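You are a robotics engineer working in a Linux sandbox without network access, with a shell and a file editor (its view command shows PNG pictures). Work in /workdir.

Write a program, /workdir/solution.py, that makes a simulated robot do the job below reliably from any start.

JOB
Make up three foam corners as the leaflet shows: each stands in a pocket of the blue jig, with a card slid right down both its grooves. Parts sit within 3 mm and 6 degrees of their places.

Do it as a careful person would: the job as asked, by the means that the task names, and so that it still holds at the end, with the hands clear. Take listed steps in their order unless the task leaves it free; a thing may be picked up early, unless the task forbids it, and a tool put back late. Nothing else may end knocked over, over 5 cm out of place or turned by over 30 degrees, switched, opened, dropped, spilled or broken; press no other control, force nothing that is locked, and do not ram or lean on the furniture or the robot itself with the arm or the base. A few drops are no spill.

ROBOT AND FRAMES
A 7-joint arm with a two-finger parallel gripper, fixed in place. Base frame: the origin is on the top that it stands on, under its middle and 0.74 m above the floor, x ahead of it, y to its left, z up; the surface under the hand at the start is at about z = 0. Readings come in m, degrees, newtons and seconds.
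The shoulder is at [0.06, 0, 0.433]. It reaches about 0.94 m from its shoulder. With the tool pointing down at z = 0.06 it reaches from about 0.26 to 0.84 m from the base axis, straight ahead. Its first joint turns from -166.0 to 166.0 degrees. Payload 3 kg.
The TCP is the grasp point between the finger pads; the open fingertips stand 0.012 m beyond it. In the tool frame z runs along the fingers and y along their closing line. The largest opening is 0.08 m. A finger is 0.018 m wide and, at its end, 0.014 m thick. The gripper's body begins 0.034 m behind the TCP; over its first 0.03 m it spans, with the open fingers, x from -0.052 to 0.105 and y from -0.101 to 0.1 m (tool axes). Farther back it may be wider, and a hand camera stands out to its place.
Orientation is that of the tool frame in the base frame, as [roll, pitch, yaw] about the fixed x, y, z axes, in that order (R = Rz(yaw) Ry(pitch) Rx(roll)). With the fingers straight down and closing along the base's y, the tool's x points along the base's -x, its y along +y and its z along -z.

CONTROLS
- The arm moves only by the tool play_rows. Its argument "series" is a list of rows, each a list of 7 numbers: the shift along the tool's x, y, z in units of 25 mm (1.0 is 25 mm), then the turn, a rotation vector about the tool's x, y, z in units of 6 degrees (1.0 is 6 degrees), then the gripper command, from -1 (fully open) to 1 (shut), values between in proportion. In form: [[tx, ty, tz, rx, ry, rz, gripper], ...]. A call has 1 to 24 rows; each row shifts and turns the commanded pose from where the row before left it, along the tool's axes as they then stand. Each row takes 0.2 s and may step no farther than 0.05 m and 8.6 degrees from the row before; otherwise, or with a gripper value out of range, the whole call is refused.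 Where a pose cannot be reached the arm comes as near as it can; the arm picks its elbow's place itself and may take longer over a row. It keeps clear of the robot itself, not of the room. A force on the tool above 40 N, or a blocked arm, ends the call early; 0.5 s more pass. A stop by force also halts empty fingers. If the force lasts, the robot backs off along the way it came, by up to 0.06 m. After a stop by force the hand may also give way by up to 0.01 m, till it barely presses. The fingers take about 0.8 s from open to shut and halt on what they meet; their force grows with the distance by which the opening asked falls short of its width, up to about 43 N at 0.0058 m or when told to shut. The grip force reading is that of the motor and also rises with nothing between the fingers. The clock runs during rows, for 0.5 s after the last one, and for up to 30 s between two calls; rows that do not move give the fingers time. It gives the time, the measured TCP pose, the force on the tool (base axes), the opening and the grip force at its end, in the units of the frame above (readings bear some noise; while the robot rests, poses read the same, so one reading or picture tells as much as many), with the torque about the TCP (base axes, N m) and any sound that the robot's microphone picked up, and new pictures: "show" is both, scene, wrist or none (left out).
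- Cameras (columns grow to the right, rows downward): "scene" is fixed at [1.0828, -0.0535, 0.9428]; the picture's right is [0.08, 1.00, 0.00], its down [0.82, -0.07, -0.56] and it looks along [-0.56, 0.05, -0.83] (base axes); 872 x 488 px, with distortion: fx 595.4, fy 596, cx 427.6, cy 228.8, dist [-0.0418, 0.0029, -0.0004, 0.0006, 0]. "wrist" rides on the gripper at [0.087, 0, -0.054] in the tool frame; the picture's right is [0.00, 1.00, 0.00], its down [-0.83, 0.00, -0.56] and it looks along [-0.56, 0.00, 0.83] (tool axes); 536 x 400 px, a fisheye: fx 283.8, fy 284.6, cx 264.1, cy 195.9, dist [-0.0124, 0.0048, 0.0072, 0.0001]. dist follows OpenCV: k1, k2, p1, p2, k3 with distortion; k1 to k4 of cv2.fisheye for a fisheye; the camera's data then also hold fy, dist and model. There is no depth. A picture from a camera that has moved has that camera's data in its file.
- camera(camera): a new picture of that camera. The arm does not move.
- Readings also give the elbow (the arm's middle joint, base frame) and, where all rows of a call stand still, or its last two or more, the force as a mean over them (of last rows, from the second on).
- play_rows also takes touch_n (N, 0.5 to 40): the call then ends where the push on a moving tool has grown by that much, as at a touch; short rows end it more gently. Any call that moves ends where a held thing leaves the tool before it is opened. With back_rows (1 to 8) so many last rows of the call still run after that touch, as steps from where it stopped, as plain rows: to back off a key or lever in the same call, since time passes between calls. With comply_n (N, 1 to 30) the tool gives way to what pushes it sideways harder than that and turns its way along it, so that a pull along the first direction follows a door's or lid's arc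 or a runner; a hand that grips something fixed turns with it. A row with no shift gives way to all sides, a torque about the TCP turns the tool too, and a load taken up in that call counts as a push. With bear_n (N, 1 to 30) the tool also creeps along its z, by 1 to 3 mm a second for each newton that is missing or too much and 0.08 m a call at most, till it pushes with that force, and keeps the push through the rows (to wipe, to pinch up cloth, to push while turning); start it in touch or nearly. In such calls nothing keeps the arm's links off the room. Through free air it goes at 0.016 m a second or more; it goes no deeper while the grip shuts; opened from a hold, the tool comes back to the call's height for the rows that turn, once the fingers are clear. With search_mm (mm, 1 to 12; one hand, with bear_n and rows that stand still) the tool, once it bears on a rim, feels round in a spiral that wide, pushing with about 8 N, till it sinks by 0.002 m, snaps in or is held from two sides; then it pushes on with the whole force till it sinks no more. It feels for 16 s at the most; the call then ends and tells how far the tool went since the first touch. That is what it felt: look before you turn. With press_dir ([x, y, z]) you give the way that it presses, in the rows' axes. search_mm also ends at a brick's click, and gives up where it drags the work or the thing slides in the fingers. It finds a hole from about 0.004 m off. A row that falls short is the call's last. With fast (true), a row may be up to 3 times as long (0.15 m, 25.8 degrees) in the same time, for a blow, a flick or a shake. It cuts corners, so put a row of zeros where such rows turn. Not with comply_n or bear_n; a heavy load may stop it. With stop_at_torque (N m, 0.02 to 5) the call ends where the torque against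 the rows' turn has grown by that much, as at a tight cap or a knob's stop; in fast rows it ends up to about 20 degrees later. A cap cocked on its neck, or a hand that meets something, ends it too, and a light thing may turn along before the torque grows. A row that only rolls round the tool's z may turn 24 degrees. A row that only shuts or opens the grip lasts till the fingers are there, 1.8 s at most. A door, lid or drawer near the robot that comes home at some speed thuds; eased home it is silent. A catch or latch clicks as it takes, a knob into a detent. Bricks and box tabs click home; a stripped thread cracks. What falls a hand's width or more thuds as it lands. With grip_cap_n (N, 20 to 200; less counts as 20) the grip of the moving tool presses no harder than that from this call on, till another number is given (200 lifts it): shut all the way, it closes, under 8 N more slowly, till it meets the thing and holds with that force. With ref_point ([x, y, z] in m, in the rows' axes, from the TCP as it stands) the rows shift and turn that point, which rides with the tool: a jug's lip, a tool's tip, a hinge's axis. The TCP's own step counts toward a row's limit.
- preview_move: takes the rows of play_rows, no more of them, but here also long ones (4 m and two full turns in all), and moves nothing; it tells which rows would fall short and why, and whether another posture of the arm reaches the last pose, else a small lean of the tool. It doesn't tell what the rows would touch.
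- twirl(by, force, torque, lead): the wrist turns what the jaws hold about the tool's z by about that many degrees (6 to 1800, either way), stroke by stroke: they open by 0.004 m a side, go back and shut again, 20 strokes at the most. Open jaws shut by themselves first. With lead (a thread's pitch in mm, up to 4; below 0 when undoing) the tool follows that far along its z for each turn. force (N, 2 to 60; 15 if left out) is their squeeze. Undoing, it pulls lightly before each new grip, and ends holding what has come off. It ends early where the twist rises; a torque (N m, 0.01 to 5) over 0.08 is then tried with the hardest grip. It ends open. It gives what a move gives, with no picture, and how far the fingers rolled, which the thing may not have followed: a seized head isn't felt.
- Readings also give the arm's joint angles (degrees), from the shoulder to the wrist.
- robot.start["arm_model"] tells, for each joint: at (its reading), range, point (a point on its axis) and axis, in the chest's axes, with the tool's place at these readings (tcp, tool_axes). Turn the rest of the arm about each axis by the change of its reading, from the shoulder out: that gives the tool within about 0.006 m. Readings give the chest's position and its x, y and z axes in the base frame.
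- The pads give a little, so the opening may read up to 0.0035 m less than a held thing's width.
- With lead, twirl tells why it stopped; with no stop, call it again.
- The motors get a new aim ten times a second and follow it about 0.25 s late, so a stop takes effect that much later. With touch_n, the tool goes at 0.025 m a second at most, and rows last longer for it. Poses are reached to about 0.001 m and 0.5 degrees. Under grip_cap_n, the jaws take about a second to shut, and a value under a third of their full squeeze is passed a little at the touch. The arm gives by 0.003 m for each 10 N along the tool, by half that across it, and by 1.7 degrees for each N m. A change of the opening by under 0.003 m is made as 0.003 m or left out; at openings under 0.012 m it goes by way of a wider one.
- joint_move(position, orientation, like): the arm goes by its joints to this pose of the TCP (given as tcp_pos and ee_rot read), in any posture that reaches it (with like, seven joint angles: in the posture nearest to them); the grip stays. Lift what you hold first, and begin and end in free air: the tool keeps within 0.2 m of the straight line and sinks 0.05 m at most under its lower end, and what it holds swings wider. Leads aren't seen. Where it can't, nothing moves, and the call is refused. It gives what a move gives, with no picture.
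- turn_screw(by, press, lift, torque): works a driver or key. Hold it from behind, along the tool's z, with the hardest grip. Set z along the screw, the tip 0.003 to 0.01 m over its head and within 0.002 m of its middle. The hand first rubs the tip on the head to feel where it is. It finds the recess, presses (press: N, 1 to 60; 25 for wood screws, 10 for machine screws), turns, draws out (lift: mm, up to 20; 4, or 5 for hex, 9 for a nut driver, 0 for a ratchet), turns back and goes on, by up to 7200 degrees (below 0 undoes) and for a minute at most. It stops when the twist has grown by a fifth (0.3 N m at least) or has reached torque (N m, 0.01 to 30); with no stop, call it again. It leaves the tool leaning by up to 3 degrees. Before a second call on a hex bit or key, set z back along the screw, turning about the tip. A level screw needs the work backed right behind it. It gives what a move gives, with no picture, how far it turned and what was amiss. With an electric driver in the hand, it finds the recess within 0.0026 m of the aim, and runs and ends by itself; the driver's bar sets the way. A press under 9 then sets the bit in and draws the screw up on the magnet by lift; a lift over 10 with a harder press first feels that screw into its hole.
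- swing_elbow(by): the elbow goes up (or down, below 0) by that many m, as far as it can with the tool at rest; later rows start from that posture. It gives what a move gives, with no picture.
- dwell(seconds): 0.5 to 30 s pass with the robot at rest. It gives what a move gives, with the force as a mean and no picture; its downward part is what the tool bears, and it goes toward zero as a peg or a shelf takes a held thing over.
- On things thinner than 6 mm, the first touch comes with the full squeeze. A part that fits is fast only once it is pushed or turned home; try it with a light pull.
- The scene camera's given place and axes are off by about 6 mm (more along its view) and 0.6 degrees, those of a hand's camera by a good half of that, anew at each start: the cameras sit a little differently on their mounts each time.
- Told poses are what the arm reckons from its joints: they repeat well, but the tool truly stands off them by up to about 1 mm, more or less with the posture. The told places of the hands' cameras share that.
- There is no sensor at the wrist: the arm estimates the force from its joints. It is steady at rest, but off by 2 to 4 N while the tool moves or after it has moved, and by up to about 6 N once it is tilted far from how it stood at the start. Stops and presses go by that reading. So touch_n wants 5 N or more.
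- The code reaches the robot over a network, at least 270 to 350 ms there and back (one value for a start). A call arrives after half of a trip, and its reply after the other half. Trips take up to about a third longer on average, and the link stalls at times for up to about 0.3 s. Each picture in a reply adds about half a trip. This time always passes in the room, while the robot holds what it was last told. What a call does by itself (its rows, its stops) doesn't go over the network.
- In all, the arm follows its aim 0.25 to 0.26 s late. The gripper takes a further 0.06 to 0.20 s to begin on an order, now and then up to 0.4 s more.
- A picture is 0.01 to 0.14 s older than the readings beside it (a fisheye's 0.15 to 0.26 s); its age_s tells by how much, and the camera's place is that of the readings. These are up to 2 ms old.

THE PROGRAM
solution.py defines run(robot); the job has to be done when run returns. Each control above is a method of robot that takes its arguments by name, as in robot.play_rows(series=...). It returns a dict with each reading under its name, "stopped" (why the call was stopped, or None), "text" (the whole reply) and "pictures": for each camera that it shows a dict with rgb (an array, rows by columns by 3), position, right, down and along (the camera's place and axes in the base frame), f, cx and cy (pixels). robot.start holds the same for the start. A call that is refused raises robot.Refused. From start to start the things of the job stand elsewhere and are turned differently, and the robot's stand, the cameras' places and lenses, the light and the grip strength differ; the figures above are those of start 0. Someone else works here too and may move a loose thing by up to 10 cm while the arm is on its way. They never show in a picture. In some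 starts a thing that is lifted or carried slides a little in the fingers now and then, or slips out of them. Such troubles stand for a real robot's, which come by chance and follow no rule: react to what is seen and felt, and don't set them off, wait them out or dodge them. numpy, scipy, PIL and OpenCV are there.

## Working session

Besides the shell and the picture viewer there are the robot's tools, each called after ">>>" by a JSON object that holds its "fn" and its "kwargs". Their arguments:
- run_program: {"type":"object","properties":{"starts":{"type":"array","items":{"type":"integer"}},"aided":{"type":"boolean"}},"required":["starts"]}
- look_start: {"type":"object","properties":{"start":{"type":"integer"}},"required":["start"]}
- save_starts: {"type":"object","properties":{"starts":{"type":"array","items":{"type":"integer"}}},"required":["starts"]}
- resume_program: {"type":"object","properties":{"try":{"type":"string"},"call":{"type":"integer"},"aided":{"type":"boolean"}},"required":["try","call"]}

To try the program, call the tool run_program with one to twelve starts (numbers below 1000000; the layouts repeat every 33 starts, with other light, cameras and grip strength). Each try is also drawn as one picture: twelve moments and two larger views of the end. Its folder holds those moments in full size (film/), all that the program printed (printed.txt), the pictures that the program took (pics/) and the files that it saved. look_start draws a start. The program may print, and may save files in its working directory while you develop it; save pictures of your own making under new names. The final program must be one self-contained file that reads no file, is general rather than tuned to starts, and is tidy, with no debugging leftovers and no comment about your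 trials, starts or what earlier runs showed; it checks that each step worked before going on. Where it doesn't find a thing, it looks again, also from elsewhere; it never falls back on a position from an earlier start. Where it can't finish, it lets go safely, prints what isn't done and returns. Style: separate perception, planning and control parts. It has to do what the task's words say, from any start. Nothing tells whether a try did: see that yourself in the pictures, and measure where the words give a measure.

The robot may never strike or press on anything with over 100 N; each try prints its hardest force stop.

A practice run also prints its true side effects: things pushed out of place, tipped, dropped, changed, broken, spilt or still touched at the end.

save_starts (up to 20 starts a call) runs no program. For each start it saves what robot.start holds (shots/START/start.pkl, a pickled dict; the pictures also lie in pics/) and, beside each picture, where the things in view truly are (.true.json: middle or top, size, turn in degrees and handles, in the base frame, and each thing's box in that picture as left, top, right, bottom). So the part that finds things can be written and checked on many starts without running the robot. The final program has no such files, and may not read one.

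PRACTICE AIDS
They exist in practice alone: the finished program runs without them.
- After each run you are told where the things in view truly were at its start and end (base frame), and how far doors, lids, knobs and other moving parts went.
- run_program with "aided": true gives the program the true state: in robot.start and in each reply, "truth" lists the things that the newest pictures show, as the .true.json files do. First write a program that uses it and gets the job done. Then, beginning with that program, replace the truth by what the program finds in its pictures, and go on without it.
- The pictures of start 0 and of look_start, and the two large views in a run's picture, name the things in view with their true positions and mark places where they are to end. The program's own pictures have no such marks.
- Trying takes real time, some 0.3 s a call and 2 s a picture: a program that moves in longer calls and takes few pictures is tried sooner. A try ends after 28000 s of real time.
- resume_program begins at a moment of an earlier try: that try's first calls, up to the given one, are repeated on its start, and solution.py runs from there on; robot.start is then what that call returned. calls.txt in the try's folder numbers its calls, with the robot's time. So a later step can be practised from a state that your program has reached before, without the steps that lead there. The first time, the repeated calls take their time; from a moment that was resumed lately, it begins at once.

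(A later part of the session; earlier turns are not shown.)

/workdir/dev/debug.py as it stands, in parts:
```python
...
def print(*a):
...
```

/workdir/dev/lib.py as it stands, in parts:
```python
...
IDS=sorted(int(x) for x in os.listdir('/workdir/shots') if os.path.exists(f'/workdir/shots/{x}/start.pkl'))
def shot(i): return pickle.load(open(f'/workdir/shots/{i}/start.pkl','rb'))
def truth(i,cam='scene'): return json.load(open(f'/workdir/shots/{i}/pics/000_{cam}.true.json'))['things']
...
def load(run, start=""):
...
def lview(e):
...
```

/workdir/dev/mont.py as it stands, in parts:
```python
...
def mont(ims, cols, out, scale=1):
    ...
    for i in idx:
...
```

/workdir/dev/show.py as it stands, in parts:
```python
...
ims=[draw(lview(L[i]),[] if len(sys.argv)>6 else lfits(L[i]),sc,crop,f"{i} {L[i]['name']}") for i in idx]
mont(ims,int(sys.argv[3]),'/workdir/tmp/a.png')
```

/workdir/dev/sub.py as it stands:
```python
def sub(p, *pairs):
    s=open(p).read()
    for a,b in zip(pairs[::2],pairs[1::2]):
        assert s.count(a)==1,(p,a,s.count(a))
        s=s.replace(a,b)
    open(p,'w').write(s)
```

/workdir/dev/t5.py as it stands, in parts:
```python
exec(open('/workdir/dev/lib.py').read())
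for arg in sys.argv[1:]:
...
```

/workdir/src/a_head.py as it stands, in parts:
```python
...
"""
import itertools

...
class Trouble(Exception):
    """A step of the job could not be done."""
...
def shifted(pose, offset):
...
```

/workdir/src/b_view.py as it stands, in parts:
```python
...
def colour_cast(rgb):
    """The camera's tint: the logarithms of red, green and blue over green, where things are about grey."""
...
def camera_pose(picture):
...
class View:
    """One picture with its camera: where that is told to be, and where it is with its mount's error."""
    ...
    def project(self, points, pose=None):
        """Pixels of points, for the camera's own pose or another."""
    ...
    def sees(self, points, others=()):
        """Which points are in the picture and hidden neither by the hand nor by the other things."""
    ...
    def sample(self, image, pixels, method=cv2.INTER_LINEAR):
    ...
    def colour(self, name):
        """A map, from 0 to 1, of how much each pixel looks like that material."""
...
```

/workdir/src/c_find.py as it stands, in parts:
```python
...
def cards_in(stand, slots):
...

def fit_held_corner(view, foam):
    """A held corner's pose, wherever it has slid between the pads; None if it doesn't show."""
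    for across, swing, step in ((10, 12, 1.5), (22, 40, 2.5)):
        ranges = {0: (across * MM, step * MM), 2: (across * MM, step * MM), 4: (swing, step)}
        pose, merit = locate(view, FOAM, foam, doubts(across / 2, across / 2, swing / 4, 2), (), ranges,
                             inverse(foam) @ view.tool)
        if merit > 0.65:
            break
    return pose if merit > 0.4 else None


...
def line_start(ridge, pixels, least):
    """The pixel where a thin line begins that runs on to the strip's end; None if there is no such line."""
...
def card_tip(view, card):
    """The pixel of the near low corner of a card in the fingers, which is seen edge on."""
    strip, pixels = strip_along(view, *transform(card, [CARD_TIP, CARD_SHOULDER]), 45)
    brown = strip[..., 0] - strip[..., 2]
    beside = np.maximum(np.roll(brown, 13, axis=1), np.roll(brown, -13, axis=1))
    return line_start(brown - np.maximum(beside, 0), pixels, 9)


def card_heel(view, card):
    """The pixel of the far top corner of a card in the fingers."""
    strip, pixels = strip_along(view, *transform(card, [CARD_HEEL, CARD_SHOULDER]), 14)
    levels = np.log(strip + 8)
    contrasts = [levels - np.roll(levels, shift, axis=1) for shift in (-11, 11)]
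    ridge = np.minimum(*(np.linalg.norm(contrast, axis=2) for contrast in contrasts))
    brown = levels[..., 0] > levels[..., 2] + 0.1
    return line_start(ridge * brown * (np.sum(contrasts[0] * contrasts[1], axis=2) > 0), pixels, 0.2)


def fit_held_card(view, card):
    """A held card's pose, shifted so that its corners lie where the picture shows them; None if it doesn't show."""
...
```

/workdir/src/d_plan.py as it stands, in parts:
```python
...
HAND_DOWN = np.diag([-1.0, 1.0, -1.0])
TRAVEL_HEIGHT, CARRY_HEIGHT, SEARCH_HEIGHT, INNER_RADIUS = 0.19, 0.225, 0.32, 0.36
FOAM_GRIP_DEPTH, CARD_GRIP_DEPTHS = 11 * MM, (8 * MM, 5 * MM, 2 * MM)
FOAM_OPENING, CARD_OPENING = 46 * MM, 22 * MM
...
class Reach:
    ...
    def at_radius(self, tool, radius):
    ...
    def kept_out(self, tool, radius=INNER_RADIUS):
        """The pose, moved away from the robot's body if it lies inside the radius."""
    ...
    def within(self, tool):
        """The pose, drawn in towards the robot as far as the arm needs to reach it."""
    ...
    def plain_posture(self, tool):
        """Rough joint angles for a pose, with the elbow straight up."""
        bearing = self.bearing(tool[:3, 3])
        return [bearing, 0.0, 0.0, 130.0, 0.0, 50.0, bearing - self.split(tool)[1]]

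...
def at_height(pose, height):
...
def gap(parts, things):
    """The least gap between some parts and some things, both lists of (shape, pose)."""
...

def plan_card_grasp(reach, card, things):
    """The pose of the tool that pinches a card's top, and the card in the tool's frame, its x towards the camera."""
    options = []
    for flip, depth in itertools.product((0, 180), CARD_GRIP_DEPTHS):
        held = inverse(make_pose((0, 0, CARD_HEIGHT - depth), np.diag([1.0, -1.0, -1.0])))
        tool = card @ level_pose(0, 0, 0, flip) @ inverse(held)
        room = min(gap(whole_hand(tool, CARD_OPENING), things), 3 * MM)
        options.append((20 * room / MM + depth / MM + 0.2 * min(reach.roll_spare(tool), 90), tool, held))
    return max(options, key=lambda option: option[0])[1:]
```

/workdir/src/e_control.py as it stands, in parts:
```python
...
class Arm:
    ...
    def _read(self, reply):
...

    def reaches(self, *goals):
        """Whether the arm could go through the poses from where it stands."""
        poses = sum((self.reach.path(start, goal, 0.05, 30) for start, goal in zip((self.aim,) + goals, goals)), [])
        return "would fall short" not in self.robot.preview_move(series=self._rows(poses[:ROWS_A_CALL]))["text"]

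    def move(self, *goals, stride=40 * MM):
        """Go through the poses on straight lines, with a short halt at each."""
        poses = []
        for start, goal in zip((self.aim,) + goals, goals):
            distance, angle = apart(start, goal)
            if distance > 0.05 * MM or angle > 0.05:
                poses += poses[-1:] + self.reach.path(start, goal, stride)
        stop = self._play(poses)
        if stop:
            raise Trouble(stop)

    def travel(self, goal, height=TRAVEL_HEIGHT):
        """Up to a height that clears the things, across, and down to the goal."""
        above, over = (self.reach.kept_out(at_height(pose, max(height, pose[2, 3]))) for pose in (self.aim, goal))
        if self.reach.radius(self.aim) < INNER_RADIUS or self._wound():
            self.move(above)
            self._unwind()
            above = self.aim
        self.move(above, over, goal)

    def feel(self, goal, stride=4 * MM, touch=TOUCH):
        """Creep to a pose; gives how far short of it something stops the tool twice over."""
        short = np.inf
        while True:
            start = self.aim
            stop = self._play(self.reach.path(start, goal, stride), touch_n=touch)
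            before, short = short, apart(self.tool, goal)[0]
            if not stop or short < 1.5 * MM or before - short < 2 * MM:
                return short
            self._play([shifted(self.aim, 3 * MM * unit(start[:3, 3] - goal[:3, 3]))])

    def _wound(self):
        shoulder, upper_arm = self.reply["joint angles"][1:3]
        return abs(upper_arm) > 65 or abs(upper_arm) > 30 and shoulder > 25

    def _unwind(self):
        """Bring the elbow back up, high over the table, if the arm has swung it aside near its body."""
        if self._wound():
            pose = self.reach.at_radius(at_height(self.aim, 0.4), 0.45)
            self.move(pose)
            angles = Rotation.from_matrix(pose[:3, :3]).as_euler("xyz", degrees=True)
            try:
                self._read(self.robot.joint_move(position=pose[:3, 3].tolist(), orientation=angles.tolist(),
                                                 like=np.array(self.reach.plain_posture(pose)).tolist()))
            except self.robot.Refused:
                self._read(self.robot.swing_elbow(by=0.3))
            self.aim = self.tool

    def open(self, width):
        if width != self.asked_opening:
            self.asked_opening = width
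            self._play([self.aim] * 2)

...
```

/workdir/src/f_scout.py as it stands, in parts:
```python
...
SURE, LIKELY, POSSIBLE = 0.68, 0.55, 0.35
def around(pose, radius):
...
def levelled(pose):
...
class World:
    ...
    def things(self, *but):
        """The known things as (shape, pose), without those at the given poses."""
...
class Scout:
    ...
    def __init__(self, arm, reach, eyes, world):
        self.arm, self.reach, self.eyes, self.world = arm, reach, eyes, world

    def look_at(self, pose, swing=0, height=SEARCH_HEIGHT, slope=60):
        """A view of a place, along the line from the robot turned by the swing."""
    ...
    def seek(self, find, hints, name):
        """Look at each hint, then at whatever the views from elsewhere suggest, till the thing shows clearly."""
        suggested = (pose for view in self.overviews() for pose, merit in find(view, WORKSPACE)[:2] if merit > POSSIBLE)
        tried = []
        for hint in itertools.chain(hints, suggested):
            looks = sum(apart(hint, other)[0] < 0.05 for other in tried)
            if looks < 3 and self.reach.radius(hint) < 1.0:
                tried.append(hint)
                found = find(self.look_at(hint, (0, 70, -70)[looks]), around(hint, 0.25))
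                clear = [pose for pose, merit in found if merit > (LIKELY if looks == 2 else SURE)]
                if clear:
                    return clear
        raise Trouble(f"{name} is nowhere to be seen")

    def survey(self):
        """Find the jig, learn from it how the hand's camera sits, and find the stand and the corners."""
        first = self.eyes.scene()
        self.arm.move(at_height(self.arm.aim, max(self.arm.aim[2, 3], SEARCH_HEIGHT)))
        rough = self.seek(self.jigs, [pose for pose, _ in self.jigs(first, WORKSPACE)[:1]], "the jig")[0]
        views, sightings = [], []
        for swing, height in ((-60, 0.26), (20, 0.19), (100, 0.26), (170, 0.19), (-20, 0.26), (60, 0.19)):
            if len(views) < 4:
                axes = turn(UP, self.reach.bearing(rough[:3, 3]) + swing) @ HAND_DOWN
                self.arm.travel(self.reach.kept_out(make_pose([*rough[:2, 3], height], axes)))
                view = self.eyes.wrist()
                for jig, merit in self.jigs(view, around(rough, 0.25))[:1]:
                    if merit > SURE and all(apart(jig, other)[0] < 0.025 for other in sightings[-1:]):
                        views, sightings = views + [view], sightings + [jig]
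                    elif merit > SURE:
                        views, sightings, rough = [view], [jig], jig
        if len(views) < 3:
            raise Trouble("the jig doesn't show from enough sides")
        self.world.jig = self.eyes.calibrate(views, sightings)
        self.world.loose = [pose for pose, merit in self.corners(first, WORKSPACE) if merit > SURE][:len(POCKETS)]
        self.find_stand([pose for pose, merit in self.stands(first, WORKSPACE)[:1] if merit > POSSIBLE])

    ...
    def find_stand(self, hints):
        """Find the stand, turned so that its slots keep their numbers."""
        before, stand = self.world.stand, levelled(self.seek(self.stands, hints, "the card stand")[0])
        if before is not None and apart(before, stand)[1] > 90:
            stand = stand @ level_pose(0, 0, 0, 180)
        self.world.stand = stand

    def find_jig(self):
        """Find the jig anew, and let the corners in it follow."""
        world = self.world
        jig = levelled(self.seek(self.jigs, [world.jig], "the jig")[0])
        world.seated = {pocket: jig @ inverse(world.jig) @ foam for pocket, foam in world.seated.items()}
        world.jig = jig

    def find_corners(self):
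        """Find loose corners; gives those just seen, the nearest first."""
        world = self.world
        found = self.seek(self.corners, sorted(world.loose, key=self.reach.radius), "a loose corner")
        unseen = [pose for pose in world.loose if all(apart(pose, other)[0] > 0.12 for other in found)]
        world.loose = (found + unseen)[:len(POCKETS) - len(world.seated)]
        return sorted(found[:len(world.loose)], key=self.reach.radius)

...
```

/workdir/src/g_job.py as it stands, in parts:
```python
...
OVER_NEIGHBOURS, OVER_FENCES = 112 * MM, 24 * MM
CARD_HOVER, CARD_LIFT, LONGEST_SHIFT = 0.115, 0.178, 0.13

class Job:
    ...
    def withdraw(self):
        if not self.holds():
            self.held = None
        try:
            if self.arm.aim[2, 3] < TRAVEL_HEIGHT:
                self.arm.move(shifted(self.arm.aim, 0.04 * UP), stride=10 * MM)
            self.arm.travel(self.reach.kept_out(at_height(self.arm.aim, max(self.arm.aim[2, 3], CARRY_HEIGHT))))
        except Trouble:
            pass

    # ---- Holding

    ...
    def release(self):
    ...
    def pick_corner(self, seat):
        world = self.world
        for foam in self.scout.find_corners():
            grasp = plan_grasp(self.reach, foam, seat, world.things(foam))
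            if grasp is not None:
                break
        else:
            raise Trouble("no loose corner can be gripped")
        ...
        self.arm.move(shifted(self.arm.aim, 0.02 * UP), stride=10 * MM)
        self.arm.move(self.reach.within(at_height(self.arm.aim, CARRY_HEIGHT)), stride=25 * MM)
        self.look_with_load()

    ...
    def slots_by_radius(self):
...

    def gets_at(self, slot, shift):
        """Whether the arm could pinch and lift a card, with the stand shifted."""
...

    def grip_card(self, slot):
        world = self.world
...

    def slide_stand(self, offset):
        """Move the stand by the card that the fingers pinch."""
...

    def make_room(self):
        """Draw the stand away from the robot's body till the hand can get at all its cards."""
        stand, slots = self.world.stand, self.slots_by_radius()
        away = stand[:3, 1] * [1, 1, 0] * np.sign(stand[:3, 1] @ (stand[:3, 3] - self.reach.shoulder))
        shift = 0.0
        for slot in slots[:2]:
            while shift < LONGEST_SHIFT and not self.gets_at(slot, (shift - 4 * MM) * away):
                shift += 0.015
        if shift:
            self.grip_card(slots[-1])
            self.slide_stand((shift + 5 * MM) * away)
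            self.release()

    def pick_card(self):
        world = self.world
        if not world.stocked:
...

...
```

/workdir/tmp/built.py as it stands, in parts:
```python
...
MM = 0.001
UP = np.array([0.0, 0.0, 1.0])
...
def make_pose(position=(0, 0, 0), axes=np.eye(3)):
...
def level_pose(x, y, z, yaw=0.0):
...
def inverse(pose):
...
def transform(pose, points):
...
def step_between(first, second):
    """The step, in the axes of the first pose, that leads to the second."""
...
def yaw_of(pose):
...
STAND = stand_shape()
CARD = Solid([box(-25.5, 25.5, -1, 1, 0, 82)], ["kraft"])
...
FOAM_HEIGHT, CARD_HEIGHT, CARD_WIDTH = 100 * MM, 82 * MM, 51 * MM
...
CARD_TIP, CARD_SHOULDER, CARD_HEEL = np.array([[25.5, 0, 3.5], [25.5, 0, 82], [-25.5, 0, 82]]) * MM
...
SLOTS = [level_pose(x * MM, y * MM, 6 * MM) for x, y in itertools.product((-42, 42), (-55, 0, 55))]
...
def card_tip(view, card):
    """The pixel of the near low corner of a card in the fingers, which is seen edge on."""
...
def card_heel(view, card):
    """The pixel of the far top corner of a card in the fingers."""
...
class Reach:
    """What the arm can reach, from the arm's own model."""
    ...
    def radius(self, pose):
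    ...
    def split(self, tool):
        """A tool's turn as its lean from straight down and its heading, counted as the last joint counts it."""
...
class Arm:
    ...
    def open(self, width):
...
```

>>> {"fn": "run_program", "kwargs": {"starts": [13,26], "aided": true}}

```text
start 13: the program ran to its end; ended at 190 s after 114 calls; force stops 0; side effects: fc card6 is still touched; picture: runs/014_start13/film.png
truly, at the start (base frame, m): corner jig middle [0.461, -0.126, 0.015], turned 135.0 degrees; grooved foam corner middle [0.695, -0.447, 0.056], turned 139.0 degrees; kraft facing card middle [0.326, 0.09, 0.047], turned 135.0 degrees; kraft facing card middle [0.285, 0.049, 0.047], turned 135.0 degrees; grooved foam corner middle [0.607, -0.357, 0.056], turned -133.0 degrees; kraft facing card middle [0.248, 0.012, 0.047], turned 135.0 degrees; kraft facing card middle [0.264, 0.147, 0.047], turned 135.0 degrees; grooved foam corner middle [0.808, -0.245, 0.052], turned 92.0 degrees; kraft facing card middle [0.225, 0.108, 0.047], turned 135.0 degrees; kraft facing card middle [0.186, 0.069, 0.047], turned 135.0 degrees; card stand middle [0.256, 0.079, 0.012], turned 135.0 degrees
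truly, at the end (base frame, m): corner jig middle [0.461, -0.126, 0.015], turned 135.0 degrees; grooved foam corner middle [0.695, -0.447, 0.056], turned 139.0 degrees; kraft facing card middle [0.391, 0.156, 0.047], turned 135.0 degrees; kraft facing card middle [0.353, 0.116, 0.047], turned 137.0 degrees; grooved foam corner middle [0.541, -0.201, 0.064], turned 135.0 degrees; kraft facing card middle [0.316, 0.077, 0.047], turned 137.0 degrees; kraft facing card middle [0.329, 0.214, 0.047], turned 137.0 degrees; grooved foam corner middle [0.808, -0.245, 0.052], turned 92.0 degrees; kraft facing card middle [0.292, 0.173, 0.047], turned 137.0 degrees; kraft facing card middle [0.367, 0.235, 0.224], turned 132.0 degrees; card stand middle [0.322, 0.145, 0.012], turned 137.0 degrees
70 Setback: the arm fell short.
72 Setback: the arm fell short.
74 Setback: the arm fell short.
76 Setback: the arm fell short.
78 Setback: the arm fell short.
80 Setback: the arm fell short.
82 Setback: the arm fell short.
84 Setback: the arm fell short.
86 Setback: the arm fell short.
88 Setback: the arm fell short.
91 Setback: the arm fell short.
94 Setback: the arm fell short.
97 Setback: the arm fell short.
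100 Setback: the arm fell short.
102 Setback: the arm fell short.
104 Setback: the arm fell short.
106 Setback: the arm fell short.
108 Setback: the arm fell short.
110 Setback: the arm fell short.
112 Setback: the arm fell short.

start 26: the program ran to its end; ended at 518 s after 253 calls; force stops 0; side effects: none; picture: runs/014_start26/film.png
truly, at the start (base frame, m): corner jig middle [0.415, 0.337, 0.015], turned -180.0 degrees; grooved foam corner middle [0.906, 0.255, 0.053], turned 20.0 degrees; kraft facing card middle [0.167, 0.397, 0.047], turned 180.0 degrees; kraft facing card middle [0.167, 0.339, 0.047], turned 180.0 degrees; grooved foam corner middle [0.681, 0.278, 0.056], turned -88.0 degrees; kraft facing card middle [0.167, 0.287, 0.047], turned 180.0 degrees; kraft facing card middle [0.083, 0.394, 0.047], turned 180.0 degrees; grooved foam corner middle [0.789, 0.475, 0.055], turned 55.0 degrees; kraft facing card middle [0.083, 0.339, 0.047], turned 180.0 degrees; kraft facing card middle [0.083, 0.284, 0.047], turned 180.0 degrees; card stand middle [0.125, 0.34, 0.012], turned 180.0 degrees; corner leaflet middle [0.418, 0.017, 0.133], turned -175.0 degrees
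truly, at the end (base frame, m): corner jig middle [0.415, 0.337, 0.015], turned -180.0 degrees; grooved foam corner middle [0.299, 0.341, 0.064], turned -180.0 degrees; kraft facing card middle [0.323, 0.352, 0.073], turned 90.0 degrees; kraft facing card middle [0.434, 0.35, 0.073], turned 91.0 degrees; grooved foam corner middle [0.523, 0.339, 0.064], turned 180.0 degrees; kraft facing card middle [0.547, 0.35, 0.073], turned 90.0 degrees; kraft facing card middle [0.289, 0.317, 0.073], turned 180.0 degrees; grooved foam corner middle [0.41, 0.339, 0.064], turned 180.0 degrees; kraft facing card middle [0.4, 0.315, 0.073], turned 0.0 degrees; kraft facing card middle [0.512, 0.315, 0.073], turned 0.0 degrees; card stand middle [0.124, 0.339, 0.012], turned 179.0 degrees; corner leaflet middle [0.418, 0.017, 0.133], turned -175.0 degrees
33 Setback: the corner isn't where it was.
```

```bash
cd /workdir && cat > dev/tr.sh <<'EOF'
#!/bin/bash
# tr.sh run_start from_call to_call
f=/workdir/runs/$(printf %03d ${1%_*})_start${1#*_}/trace.txt
awk -v a=$2 -v b=$3 '/^[0-9]+ /{n=$1} n>=a && n<=b' $f | grep -v -E "picture<|preview_move" | sed -E 's/grooved foam corner/foam/; s/<insist//; s/<run//; s/  +/ /g' | cut -c1-${4:-190}
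EOF
chmod +x dev/tr.sh; dev/tr.sh 14_13 55 72 330; echo; dev/tr.sh 14_26 27 40; grep -E "OFFSET|held card" runs/014_start26/trace.txt
```

```text
55 112s feel<lower_corner<seat_corner n6 p[ 506.6 -216.8 104.7] r[179.9, 0.9, 135.5] w19.5 F[-0.6, 0.1, -0.2] q[ -6 32 -15 134 29 16 -3] 
 VIEW 14 wrist
 locate foam (541.7 -201.5 13.6 y135.1 t0.5) merit 0.86 moved [-0.1 0.1 0.1] [ 0.1 0.1 -0. ] err [ 1.4 -1.2 -2.4] -0.9
57 115s open<release<lower_corner n2 p[ 506.6 -216.7 104.8] r[179.9, 0.9, 135.5] w46.5 F[-0.6, 0.2, -0.1] q[ -6 32 -15 134 29 16 -3] 
58 116s move<release<lower_corner n3 p[ 506.5 -215.5 148.8] r[179.9, 0.8, 135.6] w46.5 F[1.3, 0.7, -2.0] q[ -2 25 -20 136 24 20 1] 
59 119s move<travel<look_at n10 p[ 542.8 -151. 190.9] r[-180.0, 5.6, 89.8] w46.5 F[-3.0, -1.0, -0.9] q[ 23 23 -37 137 19 25 62] 
 VIEW 15 wrist
 locate corner jig (460.8 -125.9 -0.4 y135.2 t0.1) merit 0.97 moved [0.1 0.7 0.5] [ 0.1 -0.1 0. ] err [-0.2 0.1 -0.4] 0.2
 locate foam (540.9 -200.6 13.6 y135.3 t0.2) merit 0.91 moved [ 1.2 -0.1 0. ] [ 0.1 -0.5 0.2] err [ 0.1 0.5 -0.4] 0.3
OFFSET [ 0.4 -0.4 0.1] [0.1 0. 0.1] [None, None]
61 123s open<grip_card<pick_card n2 p[ 542.7 -151.1 190.8] r[-180.0, 5.6, 90.0] w22.5 F[-2.9, -0.9, -0.8] q[ 23 23 -37 137 19 25 62] 
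62 128s move<travel<grip_card n24 p[397.4 125.7 190.4] r[179.9, -1.1, -95.3] w22.5 F[1.7, -1.6, -2.3] q[ 26 2 -5 163 -3 16 -62] 
63 131s move<travel<grip_card n7 p[354.6 207.2 190.1] r[-180.0, 0.0, -44.4] w22.5 F[-0.6, -1.9, -1.1] q[ 30 2 4 163 0 15 -100] 
 VIEW 16 wrist
 locate card stand (322.3 144.8 -0.6 y136.8 t0.0) merit 0.79 moved [-0.2 1. -0.3] [-0. -0. 1.6] err [ 0.3 -0.2 -0.6] -0.2
65 134s move<grip_card<pick_card n4 p[253.5 133. 115.4] r[-179.9, 0.0, -43.2] w22.5 F[1.1, -0.7, -0.8] q[ 3 23 44 174 55 -19 -146] 
66 137s feel<grip_card<pick_card n9 p[253.4 133.5 79.6] r[-179.9, 0.0, -43.2] w22.5 F[-1.8, 0.0, 1.5] q[ 2 37 39 170 49 -30 -146] 
67 138s pinch<take<grip_card n2 p[253.3 133.5 79.7] r[-179.9, 0.0, -43.2] w1.5 F[-1.6, 0.1, 1.6] q[ 2 37 39 170 49 -30 -146] 
68 140s move<pick_card<face_wall n3 p[253.3 133.3 104.7] r[-179.9, 0.0, -43.3] w1.5 F[0.3, 0.1, -4.2] q[ 3 28 42 173 53 -23 -146] 
69 142s move<pick_card<face_wall n4 p[270. 144.6 178.9] r[-179.9, 0.0, -43.2] w1.5 F[-0.4, 0.2, -2.0] q[ -26 26 75 159 116 -28 -209] 
70 143s move<travel<insert_card n3 p[283.2 154.6 184.2] r[-179.9, 0.0, -43.2] w1.5 F[-0.6, -0.3, -1.8] q[ -27 30 76 156 115 -33 -210] out of reach, approached as far as the arm can: row 1 (row 1: joint 6, 7 at its end (1 is at the shoulder); short by 0.0
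Setback: the arm fell short.
71 144s move<withdraw n5 p[283.3 154.4 187.2] r[-179.5, -0.4, -43.2] w1.5 F[-1.0, 0.2, -3.9] q[ -28 30 77 157 115 -32 -210] out of reach, approached as far as the arm can: row 1 (row 1: joint 6, 7 at its end (1 is at the shoulder); short by 0.0
72 145s move<travel<insert_card n3 p[284.8 156.5 188.1] r[-179.2, -0.7, -43.7] w1.5 F[-3.2, -1.1, -1.9] q[ -28 29 76 156 115 -32 -209] out of reach, approached as far as the arm can: row 1 (row 1: joint 6, 7 at its end (1 is at the shoulder); short by 0.0
Setback: the arm fell short.

27 60s move<release<make_room n3 p[166.1 415.5 124.7] r[179.8, -0.1, -0.4] w10.5 F[-0.2, -0.3, -1.4] q[ 44 25 24 146 -42 15 -73] 
28 66s move<travel<look_at n24 p[488.4 261.3 320. ] r[178.5, -3.1, -127.3] w10.5 F[-0.9, 1.4, -1.2] q[ -7 3 39 132 -2 48 -20] 
29 67s move<travel<look_at n4 p[559.3 227.4 319.4] r[179.8, -4.3, -155.5] w10.5 F[-2.2, 1.4, -0.2] q[ -7 12 33 122 -8 52 6] 
 VIEW 8 wrist
 find foam (903.1 255.8 5.1 y19.4 t2.7) merit 0.92 err [-0.6 0.6 2.1] -0.6 1.2s
 find foam (789.6 472.5 5.4 y55.1 t3.8) merit 0.88 err [0.3 0.8 0.2] 0.1 1.2s
 find foam (681.8 278.1 5.0 y-88.3 t0.2) merit 0.85 err [ 0.7 0.2 -1. ] -0.3 1.2s
 grasp ((0, 1, np.float64(0.056), 0, 0), 'spare 84.4')
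31 71s open<grip_corner<pick_corner n2 p[558.9 227.5 319.3] r[179.8, -4.2, -155.4] w46.5 F[-2.6, 1.3, -0.4] q[ -7 12 33 122 -8 52 5] 
32 75s move<travel<grip_corner n13 p[717. 269.8 144.8] r[-179.9, -0.2, -88.1] w46.5 F[-2.5, -0.4, -1.3] q[ -2 56 31 84 -34 50 -52] 
 VIEW 9 wrist
 locate foam (682.2 278.7 4.6 y-86.7 t0.8) merit 0.00 moved [-0.5 0.5 -0.4] [ 0.6 -0.1 1.6] err [-80.5 -19.1 -1.4] 3.3
Setback: the corner isn't where it was.
34 78s move<withdraw n5 p[716.4 269.2 183.3] r[-179.9, -0.2, -88.2] w46.5 F[0.5, 1.4, -2.1] q[ -4 52 34 86 -34 52 -52] 
35 79s move<travel<withdraw n1 p[716. 269.1 190.4] r[-180.0, -0.2, -88.2] w46.5 F[-1.1, 0.3, -2.2] q[ -4 52 34 86 -34 53 -52] 
36 81s move<travel<withdraw n9 p[476.1 170.2 399.1] r[-179.6, -0.2, -88.2] w46.5 F[1.2, -1.1, -1.1] q[-28 -22 48 139 19 57 -84] 
37 84s travel<withdraw n0 p[476.2 170.4 399.5] r[-179.9, -0.1, -88.1] w46.5 F[-0.6, 0.5, -3.6] q[ 22 -15 0 140 0 55 -70] 
38 86s move<travel<withdraw n8 p[717.4 268.8 226. ] r[179.8, -0.4, -88.1] w46.5 F[-0.8, -0.9, -2.5] q[ 21 42 1 87 -1 51 -69] 
39 90s move<travel<look_at n14 p[559.4 223.7 320.3] r[-180.0, -4.1, -156.1] w46.5 F[-1.2, -1.7, -2.6] q[ 30 10 -6 122 1 52 -1] 
 VIEW 10 wrist
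 find foam (762.5 298.3 5.7 y-89.4 t0.2) merit 0.89 err [ 0.3 0.2 -0.3] 0.6 1.0s
 grasp ((1, -1, np.float64(0.056), 0, 0), 'spare 28.7')
OFFSET [ 0.6 -0.5  0.4] [-0.1  0.1  0.4] [None, None]
   held card moved [-4.3 -0.1 -4.3] [0. 0. 0.]  err [ 2.9  0.5 -5.2] 0.4
   held card moved [ 0.5 -0.   1.9] [0. 0. 0.]  err [ 1.6  0.1 -3.1] -0.1
OFFSET [1.6 0.3 0.4] [0.1 0.2 0.1] [np.float64(-0.0020000000000000018), None]
   held card moved [-1.6 -0.3 -0.2] [0. 0. 0.]  err [-0.6  1.  -1.3] 0.7
   held card moved [ 0.2 -0.1  0.4] [0. 0. 0.]  err [-1.4  1.5 -0.4] 0.1
OFFSET [1.8 0.4 0.3] [ 0.   0.1 -0.1] [np.float64(-0.0020000000000000018), np.float64(-0.008000000000000007)]
OFFSET [-0.2  0.1  0.6] [0.1 0.2 0.3] [None, None]
   held card moved [-4.2 -0.1 -4.7] [0. 0. 0.]  err [ 2.9  0.3 -4.5] 0.4
   held card moved [-0.8  0.  -0.5] [0. 0. 0.]  err [ 3.4 -0.2 -5.7] 0.4
OFFSET [1.4 0.4 0.6] [ 0.   0.1 -0.1] [np.float64(-0.0020000000000000018), None]
   held card moved [-1.1 -0.2 -0.3] [0. 0. 0.]  err [-1.1  0.8 -1.5] -0.1
   held card moved [ 0.1 -0.   0.2] [0. 0. 0.]  err [-0.7  1.3 -0.9] -0.1
OFFSET [1.6 0.3 0.4] [-0.1  0.  -0.2] [np.float64(-0.0020000000000000018), np.float64(-0.0020000000000000018)]
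OFFSET [-0.   0.8  0.2] [-0.2  0.1  0.1] [None, None]
   held card None  err [-1.2 -0.3 -0.9] -0.0
   held card moved [-1.3 -0.4 -1.2] [0. 0. 0.]  err [-2.5 -0.4 -1.7] -0.0
OFFSET [-0.3  0.  -0.1] [-0.2 -0.1  0. ] [np.float64(-0.0020000000000000018), None]
   held card moved [-0.6 -0.3 -1. ] [0. 0. 0.]  err [-1.1  1.  -1.4] -0.1
   held card moved [-0.1  0.  -0.2] [0. 0. 0.]  err [-1.   0.5 -1.8] -0.1
OFFSET [-0.1 -0.1 -0.5] [-0.3 -0.1  0.3] [np.float64(-0.0020000000000000018), np.float64(-0.0020000000000000018)]
```

```bash
cd /workdir && cat > dev/strips.py <<'EOF'
# strips.py run_start ... : held cards, with tip and heel marked
exec(open('/workdir/dev/lib.py').read())
ims=[]
for arg in sys.argv[1:]:
    run,st=arg.split('_'); L=load(int(run),st)
    for i,e in enumerate(L):
        fs=[f for f in e['fits'] if f['name']=='kraft facing card']
        if fs and e['cam']=='wrist':
            v=lview(e); raw=np.asarray(e['pic']['rgb'])[:,:,::-1]; card=fs[0]['guess']
            c=int(v.project(v.tool[:3,3][None])[0,0]); k=3.2
            im=cv2.resize(raw[115:395,c-18:c+18],None,fx=k,fy=k,interpolation=cv2.INTER_CUBIC)
            for p in (card_tip(v,card),card_heel(v,card)):
                if p is not None: y=int((p[1]-115+.5)*k); cv2.line(im,(0,y),(25,y),(0,0,255),1)
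            cv2.putText(im,f'{st}:{i}',(2,14),0,.5,(0,255,255),1); ims.append(im)
mont(ims[:14],14,'/workdir/tmp/a.png')
EOF
python3 dev/strips.py 14_26
```

```text
(no output)
```

View /workdir/tmp/a.png

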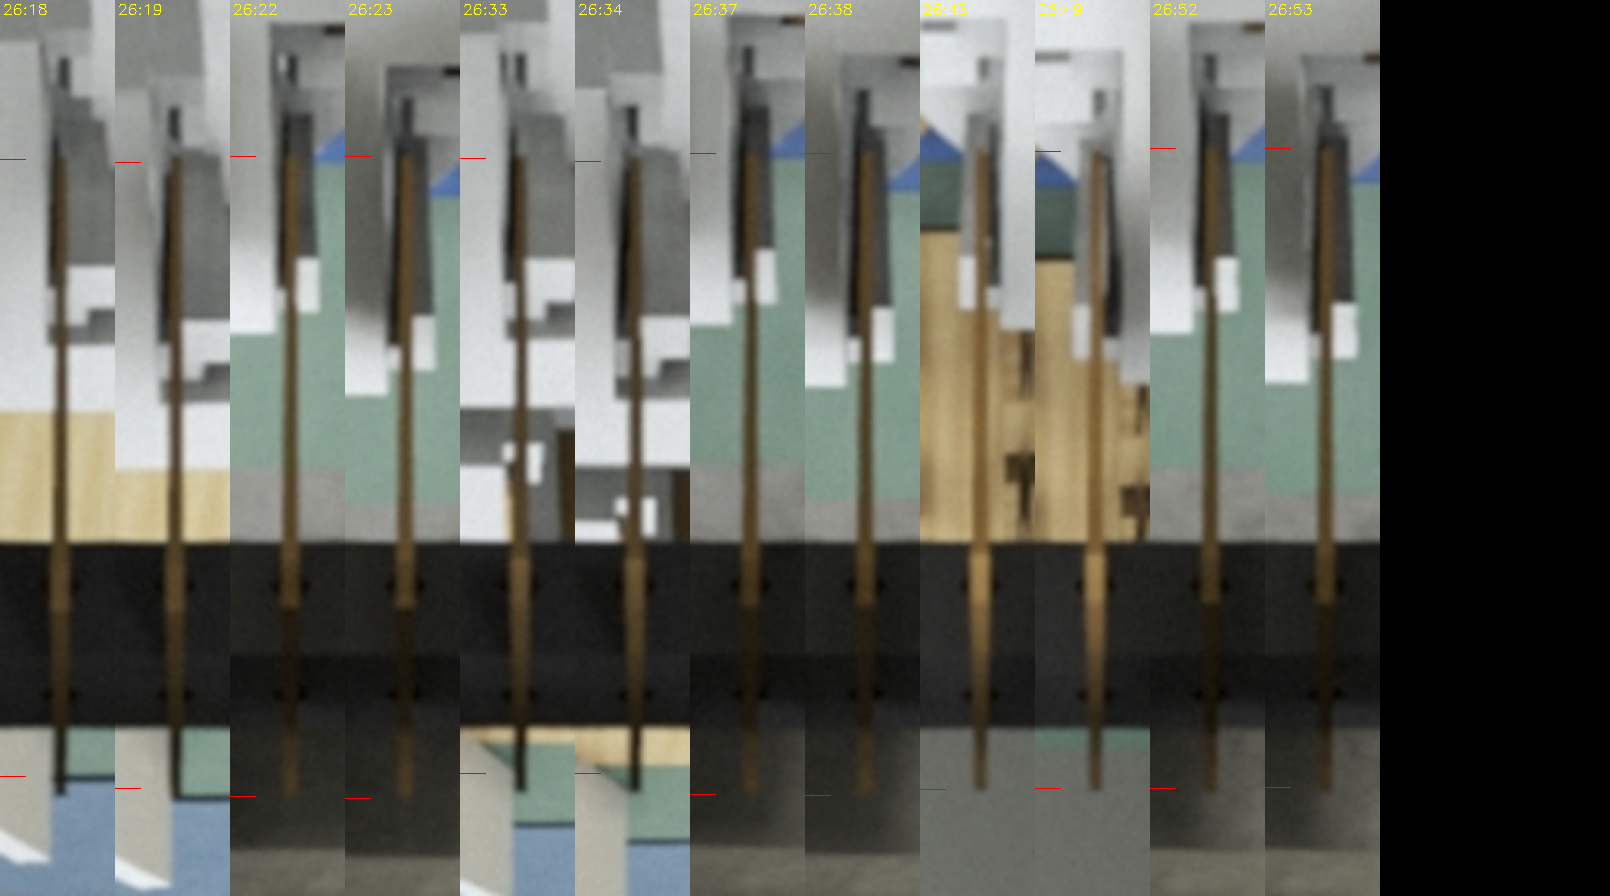

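```bash
cd /workdir && python3 - <<'EOF'
exec(open('/workdir/dev/sub.py').read())
sub('src/c_find.py',
'''*transform(card, [CARD_TIP, CARD_SHOULDER]), 45)''','''*transform(card, [CARD_TIP, (CARD_TIP + CARD_SHOULDER) / 2]), 40)''',
'''    brown = levels[..., 0] > levels[..., 2] + 0.1
    return line_start(ridge * brown * (np.sum(contrasts[0] * contrasts[1], axis=2) > 0), pixels, 0.2)''',
'''    brown_or_dark = (levels[..., 0] > levels[..., 2] + 0.1) | (np.maximum(*contrasts).max(axis=2) < -0.25)
    ridge = np.minimum(ridge, 0.8) * brown_or_dark * (np.sum(contrasts[0] * contrasts[1], axis=2) > 0)
    return line_start(ridge, pixels, 0.2)''',
'''def fit_held_corner(''','''def table_beyond(view, stand, way):
    """How far the table shows free from the middle of the stand in a direction."""
    lengths, sideways = np.arange(0.1, 0.32, 0.005), np.cross(UP, way)
    points = np.array([stand[:3, 3] + np.outer(lengths, way) + side * sideways for side in (-0.03, 0, 0.03)])
    seen = view.sees(points.reshape(-1, 3), [(STAND, stand), *cards_in(stand, range(len(SLOTS)))])
    table = (view.sample(view.colour("table"), view.project(points)) - 0.4) * seen.reshape(3, -1)
    return lengths[np.cumsum(table.sum(axis=0)).argmax()]


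def fit_held_corner(''')
EOF
cat > dev/tcard.py <<'EOF'
# tcard.py run_start ... : held-card fit against the truth
exec(open('/workdir/dev/lib.py').read())
E=[]
for arg in sys.argv[1:]:
    run,st=arg.split('_'); L=load(int(run),st)
    for i,e in enumerate(L):
        if e['cam']=='wrist' and any(f['name']=='kraft facing card' for f in e['fits']) and e['opening']<0.003:
            v=lview(e)
            cs=[t for t in e['truth'] or [] if 'kraft' in t['name']]
            held=inverse(make_pose((0,0,CARD_HEIGHT-8*MM),np.diag([1.,-1,-1])))
            card=v.tool@held
            tip,heel=card_tip(v,card),card_heel(v,card); out=fit_held_card(v,card)
            s=f'{arg} {i:3d} tip {tip} heel {heel}'; bad=out is None or heel is None
            if out is not None:
                sh=step_between(card,out)*[1e3,1e3,1e3,1,1,1]; s+=f' shift {sh}'; bad|=np.abs(sh).max()>4
                if cs:
                    c=transform(out,CARD.middle); t=min(cs,key=lambda t:np.linalg.norm(c-t['centre'])); er=(c-t["centre"])@out[:3,:3]*1e3; s+=f' err {er}'; E.append(er); bad|=np.abs(er).max()>2.5
            if bad: print(s)
print(len(E),np.mean(E,0),np.std(E,0))
EOF
python3 dev/tcard.py 13_4 13_13 14_26; python3 - <<'EOF'
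exec(open('/workdir/dev/lib.py').read())
for a in ((13,4),(13,13),(14,13),(14,26)):
    L=load(*a); R=Reach(shot(a[1]))
    for i,e in enumerate(L[:9]):
        fs=[f for f in e['fits'] if f['name']=='card stand']
        if fs:
            S=level_pose(*fs[0]['pose'][:2,3],0,yaw_of(fs[0]['pose'])); away=S[:3,1]*np.sign(S[:3,1]@(S[:3,3]-R.shoulder))
            print(a,i,e['cam'],e['name'],'%.3f'%table_beyond(lview(e),S,away))
for i in IDS:
    T=truth(i); s=shot(i); R=Reach(s)
    cards=np.array([t['centre'] for t in T if 'kraft' in t['name']]); cy=[t['yaw'] for t in T if 'kraft' in t['name']]
    S=level_pose(*cards.mean(0)[:2],0,cy[0]); away=S[:3,1]*np.sign(S[:3,1]@(S[:3,3]-R.shoulder))
    p=s['pictures']['scene']; v=View(p,colour_cast(p['rgb']),camera_pose(p))
    print(i,'%.2f/%.3f'%(min(R.radius(S@x) for x in SLOTS),table_beyond(v,S,away)),end='  ')
EOF
```

```text
14_26  49 tip [262.93 161.95] heel [262.62 361.13] shift [-1.21 -0.36 -1.13  0.    0.    0.  ] err [-2.5  -0.37 -1.63]
18 [-0.92 -0.58 -1.24] [0.65 0.39 0.52]
(13, 4) 0 scene survey 0.215
(13, 4) 3 wrist survey 0.210
(13, 4) 4 wrist survey 0.215
(13, 4) 5 wrist look_at 0.210
(13, 4) 6 wrist pinch_card 0.210
(13, 13) 0 scene survey 0.225
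(13, 13) 3 wrist survey 0.210
(13, 13) 4 wrist survey 0.210
(13, 13) 5 wrist look_at 0.210
(13, 13) 6 wrist pinch_card 0.210
(14, 13) 0 scene survey 0.225
(14, 13) 7 wrist look_at 0.210
(14, 13) 8 wrist grip_card 0.210
(14, 26) 0 scene survey 0.220
(14, 26) 6 wrist look_at 0.210
(14, 26) 7 wrist grip_card 0.210
0 0.19/0.215  1 0.23/0.200  2 0.23/0.225  4 0.23/0.220  5 0.29/0.210  6 0.25/0.215  7 0.29/0.245  8 0.26/0.225  9 0.28/0.215  10 0.28/0.235  11 0.31/0.225  12 0.29/0.220  13 0.14/0.240  14 0.28/0.225  15 0.29/0.235  16 0.29/0.215  17 0.29/0.215  18 0.15/0.220  19 0.29/0.215  20 0.24/0.220  21 0.28/0.235  22 0.29/0.215  23 0.31/0.220  24 0.28/0.225  25 0.24/0.220  26 0.29/0.225  27 0.23/0.225  28 0.29/0.215  29 0.28/0.215  30 0.27/0.230  31 0.23/0.215  32 0.28/0.210  36 0.29/0.215  
```

```bash
cd /workdir && python3 - <<'EOF'
exec(open('/workdir/dev/sub.py').read())
s=open('src/e_control.py').read()
a=s.index('    def reaches('); b=s.index('    def move(')
s=s[:a]+s[b:]
a=s.index('    def travel('); b=s.index('    def feel(')
s=s[:a]+'''    def travel(self, goal, height=TRAVEL_HEIGHT):
        """Up to a height that clears the things, across, and down to the goal."""
        above, over = (self.reach.within(self.reach.kept_out(at_height(pose, max(height, pose[2, 3]))))
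                       for pose in (self.aim, goal))
        if self.reach.radius(self.aim) < INNER_RADIUS or self._wound():
            self.move(above)
            if self._wound():
                self.move(self._high_pose())
                self.straighten()
            above = self.aim
        self.move(above, over, goal)

'''+s[b:]
a=s.index('    def _wound('); b=s.index('    def open(')
s=s[:a]+'''    def _wound(self):
        """Whether the elbow or the wrist has swung far aside, as they do near the robot's body."""
        _, shoulder, upper_arm, _, forearm = self.reply["joint angles"][:5]
        return abs(upper_arm) > (30 if shoulder > 25 else 65) or abs(forearm) > 90

    def _high_pose(self):
        return self.reach.at_radius(at_height(self.aim, 0.4), 0.45)

    def straighten(self):
        """Go by the joints to the plain posture, high over the table."""
        pose = self._high_pose()
        angles = Rotation.from_matrix(pose[:3, :3]).as_euler("xyz", degrees=True)
        try:
            self._read(self.robot.joint_move(position=pose[:3, 3].tolist(), orientation=angles.tolist(),
                                             like=self.reach.plain_posture(pose).tolist()))
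        except self.robot.Refused as refusal:
            raise Trouble("the arm can't be straightened") from refusal
        self.aim = self.tool

'''+s[b:]
open('src/e_control.py','w').write(s)
sub('src/d_plan.py','return [bearing, 0.0, 0.0, 130.0, 0.0, 50.0, bearing - self.split(tool)[1]]','return np.array([bearing, 0, 0, 130, 0, 50, bearing - self.split(tool)[1]])',
'''def plan_card_grasp(''','''def plan_stand_shift(reach, stand, slots, free_table, things):
    """How to draw the stand away from the robot's body, across its slots, so that the hand gets at the cards."""
    shift, away = 0.0, away_from_robot(reach, stand)
    while shift < free_table - 0.065 and gap([(STAND, shifted(stand, (shift + 5 * MM) * away))], things) > 4 * MM:
        if min(reach.radius(shifted(stand, shift * away) @ SLOTS[slot]) for slot in slots) > CARD_RADIUS:
            break
        shift += 5 * MM
    return shift * away


def away_from_robot(reach, stand):
    across = stand[:3, 1] * [1, 1, 0]
    return across * np.sign(across @ (stand[:3, 3] - reach.shoulder))


def plan_card_grasp(''',
'''TRAVEL_HEIGHT, CARRY_HEIGHT, SEARCH_HEIGHT, INNER_RADIUS = 0.19, 0.225, 0.32, 0.36
''','''TRAVEL_HEIGHT, CARRY_HEIGHT, SEARCH_HEIGHT = 0.19, 0.225, 0.32
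INNER_RADIUS, CARD_RADIUS = 0.36, 0.33
''')
s=open('src/g_job.py').read()
a=s.index('    def gets_at('); b=s.index('    def grip_card(')
s=s[:a]+s[b:]
a=s.index('    def make_room('); b=s.index('    def pick_card(')
s=s[:a]+'''    def make_room(self):
        """Draw the stand away from the robot's body, by its outermost card, till the hand can get at them all."""
        world = self.world
        slots = self.slots_by_radius()
        if self.reach.radius(world.stand @ SLOTS[slots[0]]) < CARD_RADIUS - 0.015:
            view = self.scout.find_stand([world.stand])
            free = table_beyond(view, world.stand, away_from_robot(self.reach, world.stand))
            others = [thing for thing in world.things(world.stand) if thing[0] is not CARD]
            shift = plan_stand_shift(self.reach, world.stand, slots, free, others)
            if np.linalg.norm(shift) > 0.012:
                self.grip_card(slots[-1])
                self.slide_stand(shift)
                self.release()

'''+s[b:]
open('src/g_job.py','w').write(s)
sub('src/g_job.py','''        except Trouble:
            pass
''','''        except Trouble:
            with contextlib.suppress(Trouble):
                self.arm.straighten()
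''','CARD_HOVER, CARD_LIFT, LONGEST_SHIFT = 0.115, 0.178, 0.13','CARD_HOVER, CARD_LIFT = 0.115, 0.178',
'self.arm.move(self.reach.within(at_height(self.arm.aim, CARRY_HEIGHT)), stride=25 * MM)','self.arm.move(self.reach.within(at_height(self.arm.aim, CARRY_HEIGHT)), stride=25 * MM)')
sub('src/a_head.py','import itertools','import contextlib\nimport itertools')
sub('src/f_scout.py',
'''        self.arm, self.reach, self.eyes, self.world = arm, reach, eyes, world
''','''        self.arm, self.reach, self.eyes, self.world = arm, reach, eyes, world
''',
'''                found = find(self.look_at(hint, (0, 70, -70)[looks]), around(hint, 0.25))
                clear = [pose for pose, merit in found if merit > (LIKELY if looks == 2 else SURE)]
                if clear:
                    return clear''','''                view = self.look_at(hint, (0, 70, -70)[looks])
                clear = [pose for pose, merit in find(view, around(hint, 0.25))
                         if merit > (LIKELY if looks == 2 else SURE)]
                if clear:
                    return clear, view''',
'''"the jig")[0]
        views''','''"the jig")[0][0]
        views''',
'''        """Find the stand, turned so that its slots keep their numbers."""
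        before, stand = self.world.stand, levelled(self.seek(self.stands, hints, "the card stand")[0])
''','''        """Find the stand, turned so that its slots keep their numbers; gives the view that shows it."""
        found, view = self.seek(self.stands, hints, "the card stand")
        before, stand = self.world.stand, levelled(found[0])
''','''        self.world.stand = stand
''','''        self.world.stand = stand
        return view
''','''[world.jig], "the jig")[0])''','''[world.jig], "the jig")[0][0])''',
'''found = self.seek(self.corners,''','''found, _ = self.seek(self.corners,''')
EOF
dev/build.sh
```

```text
1511 solution.py
```

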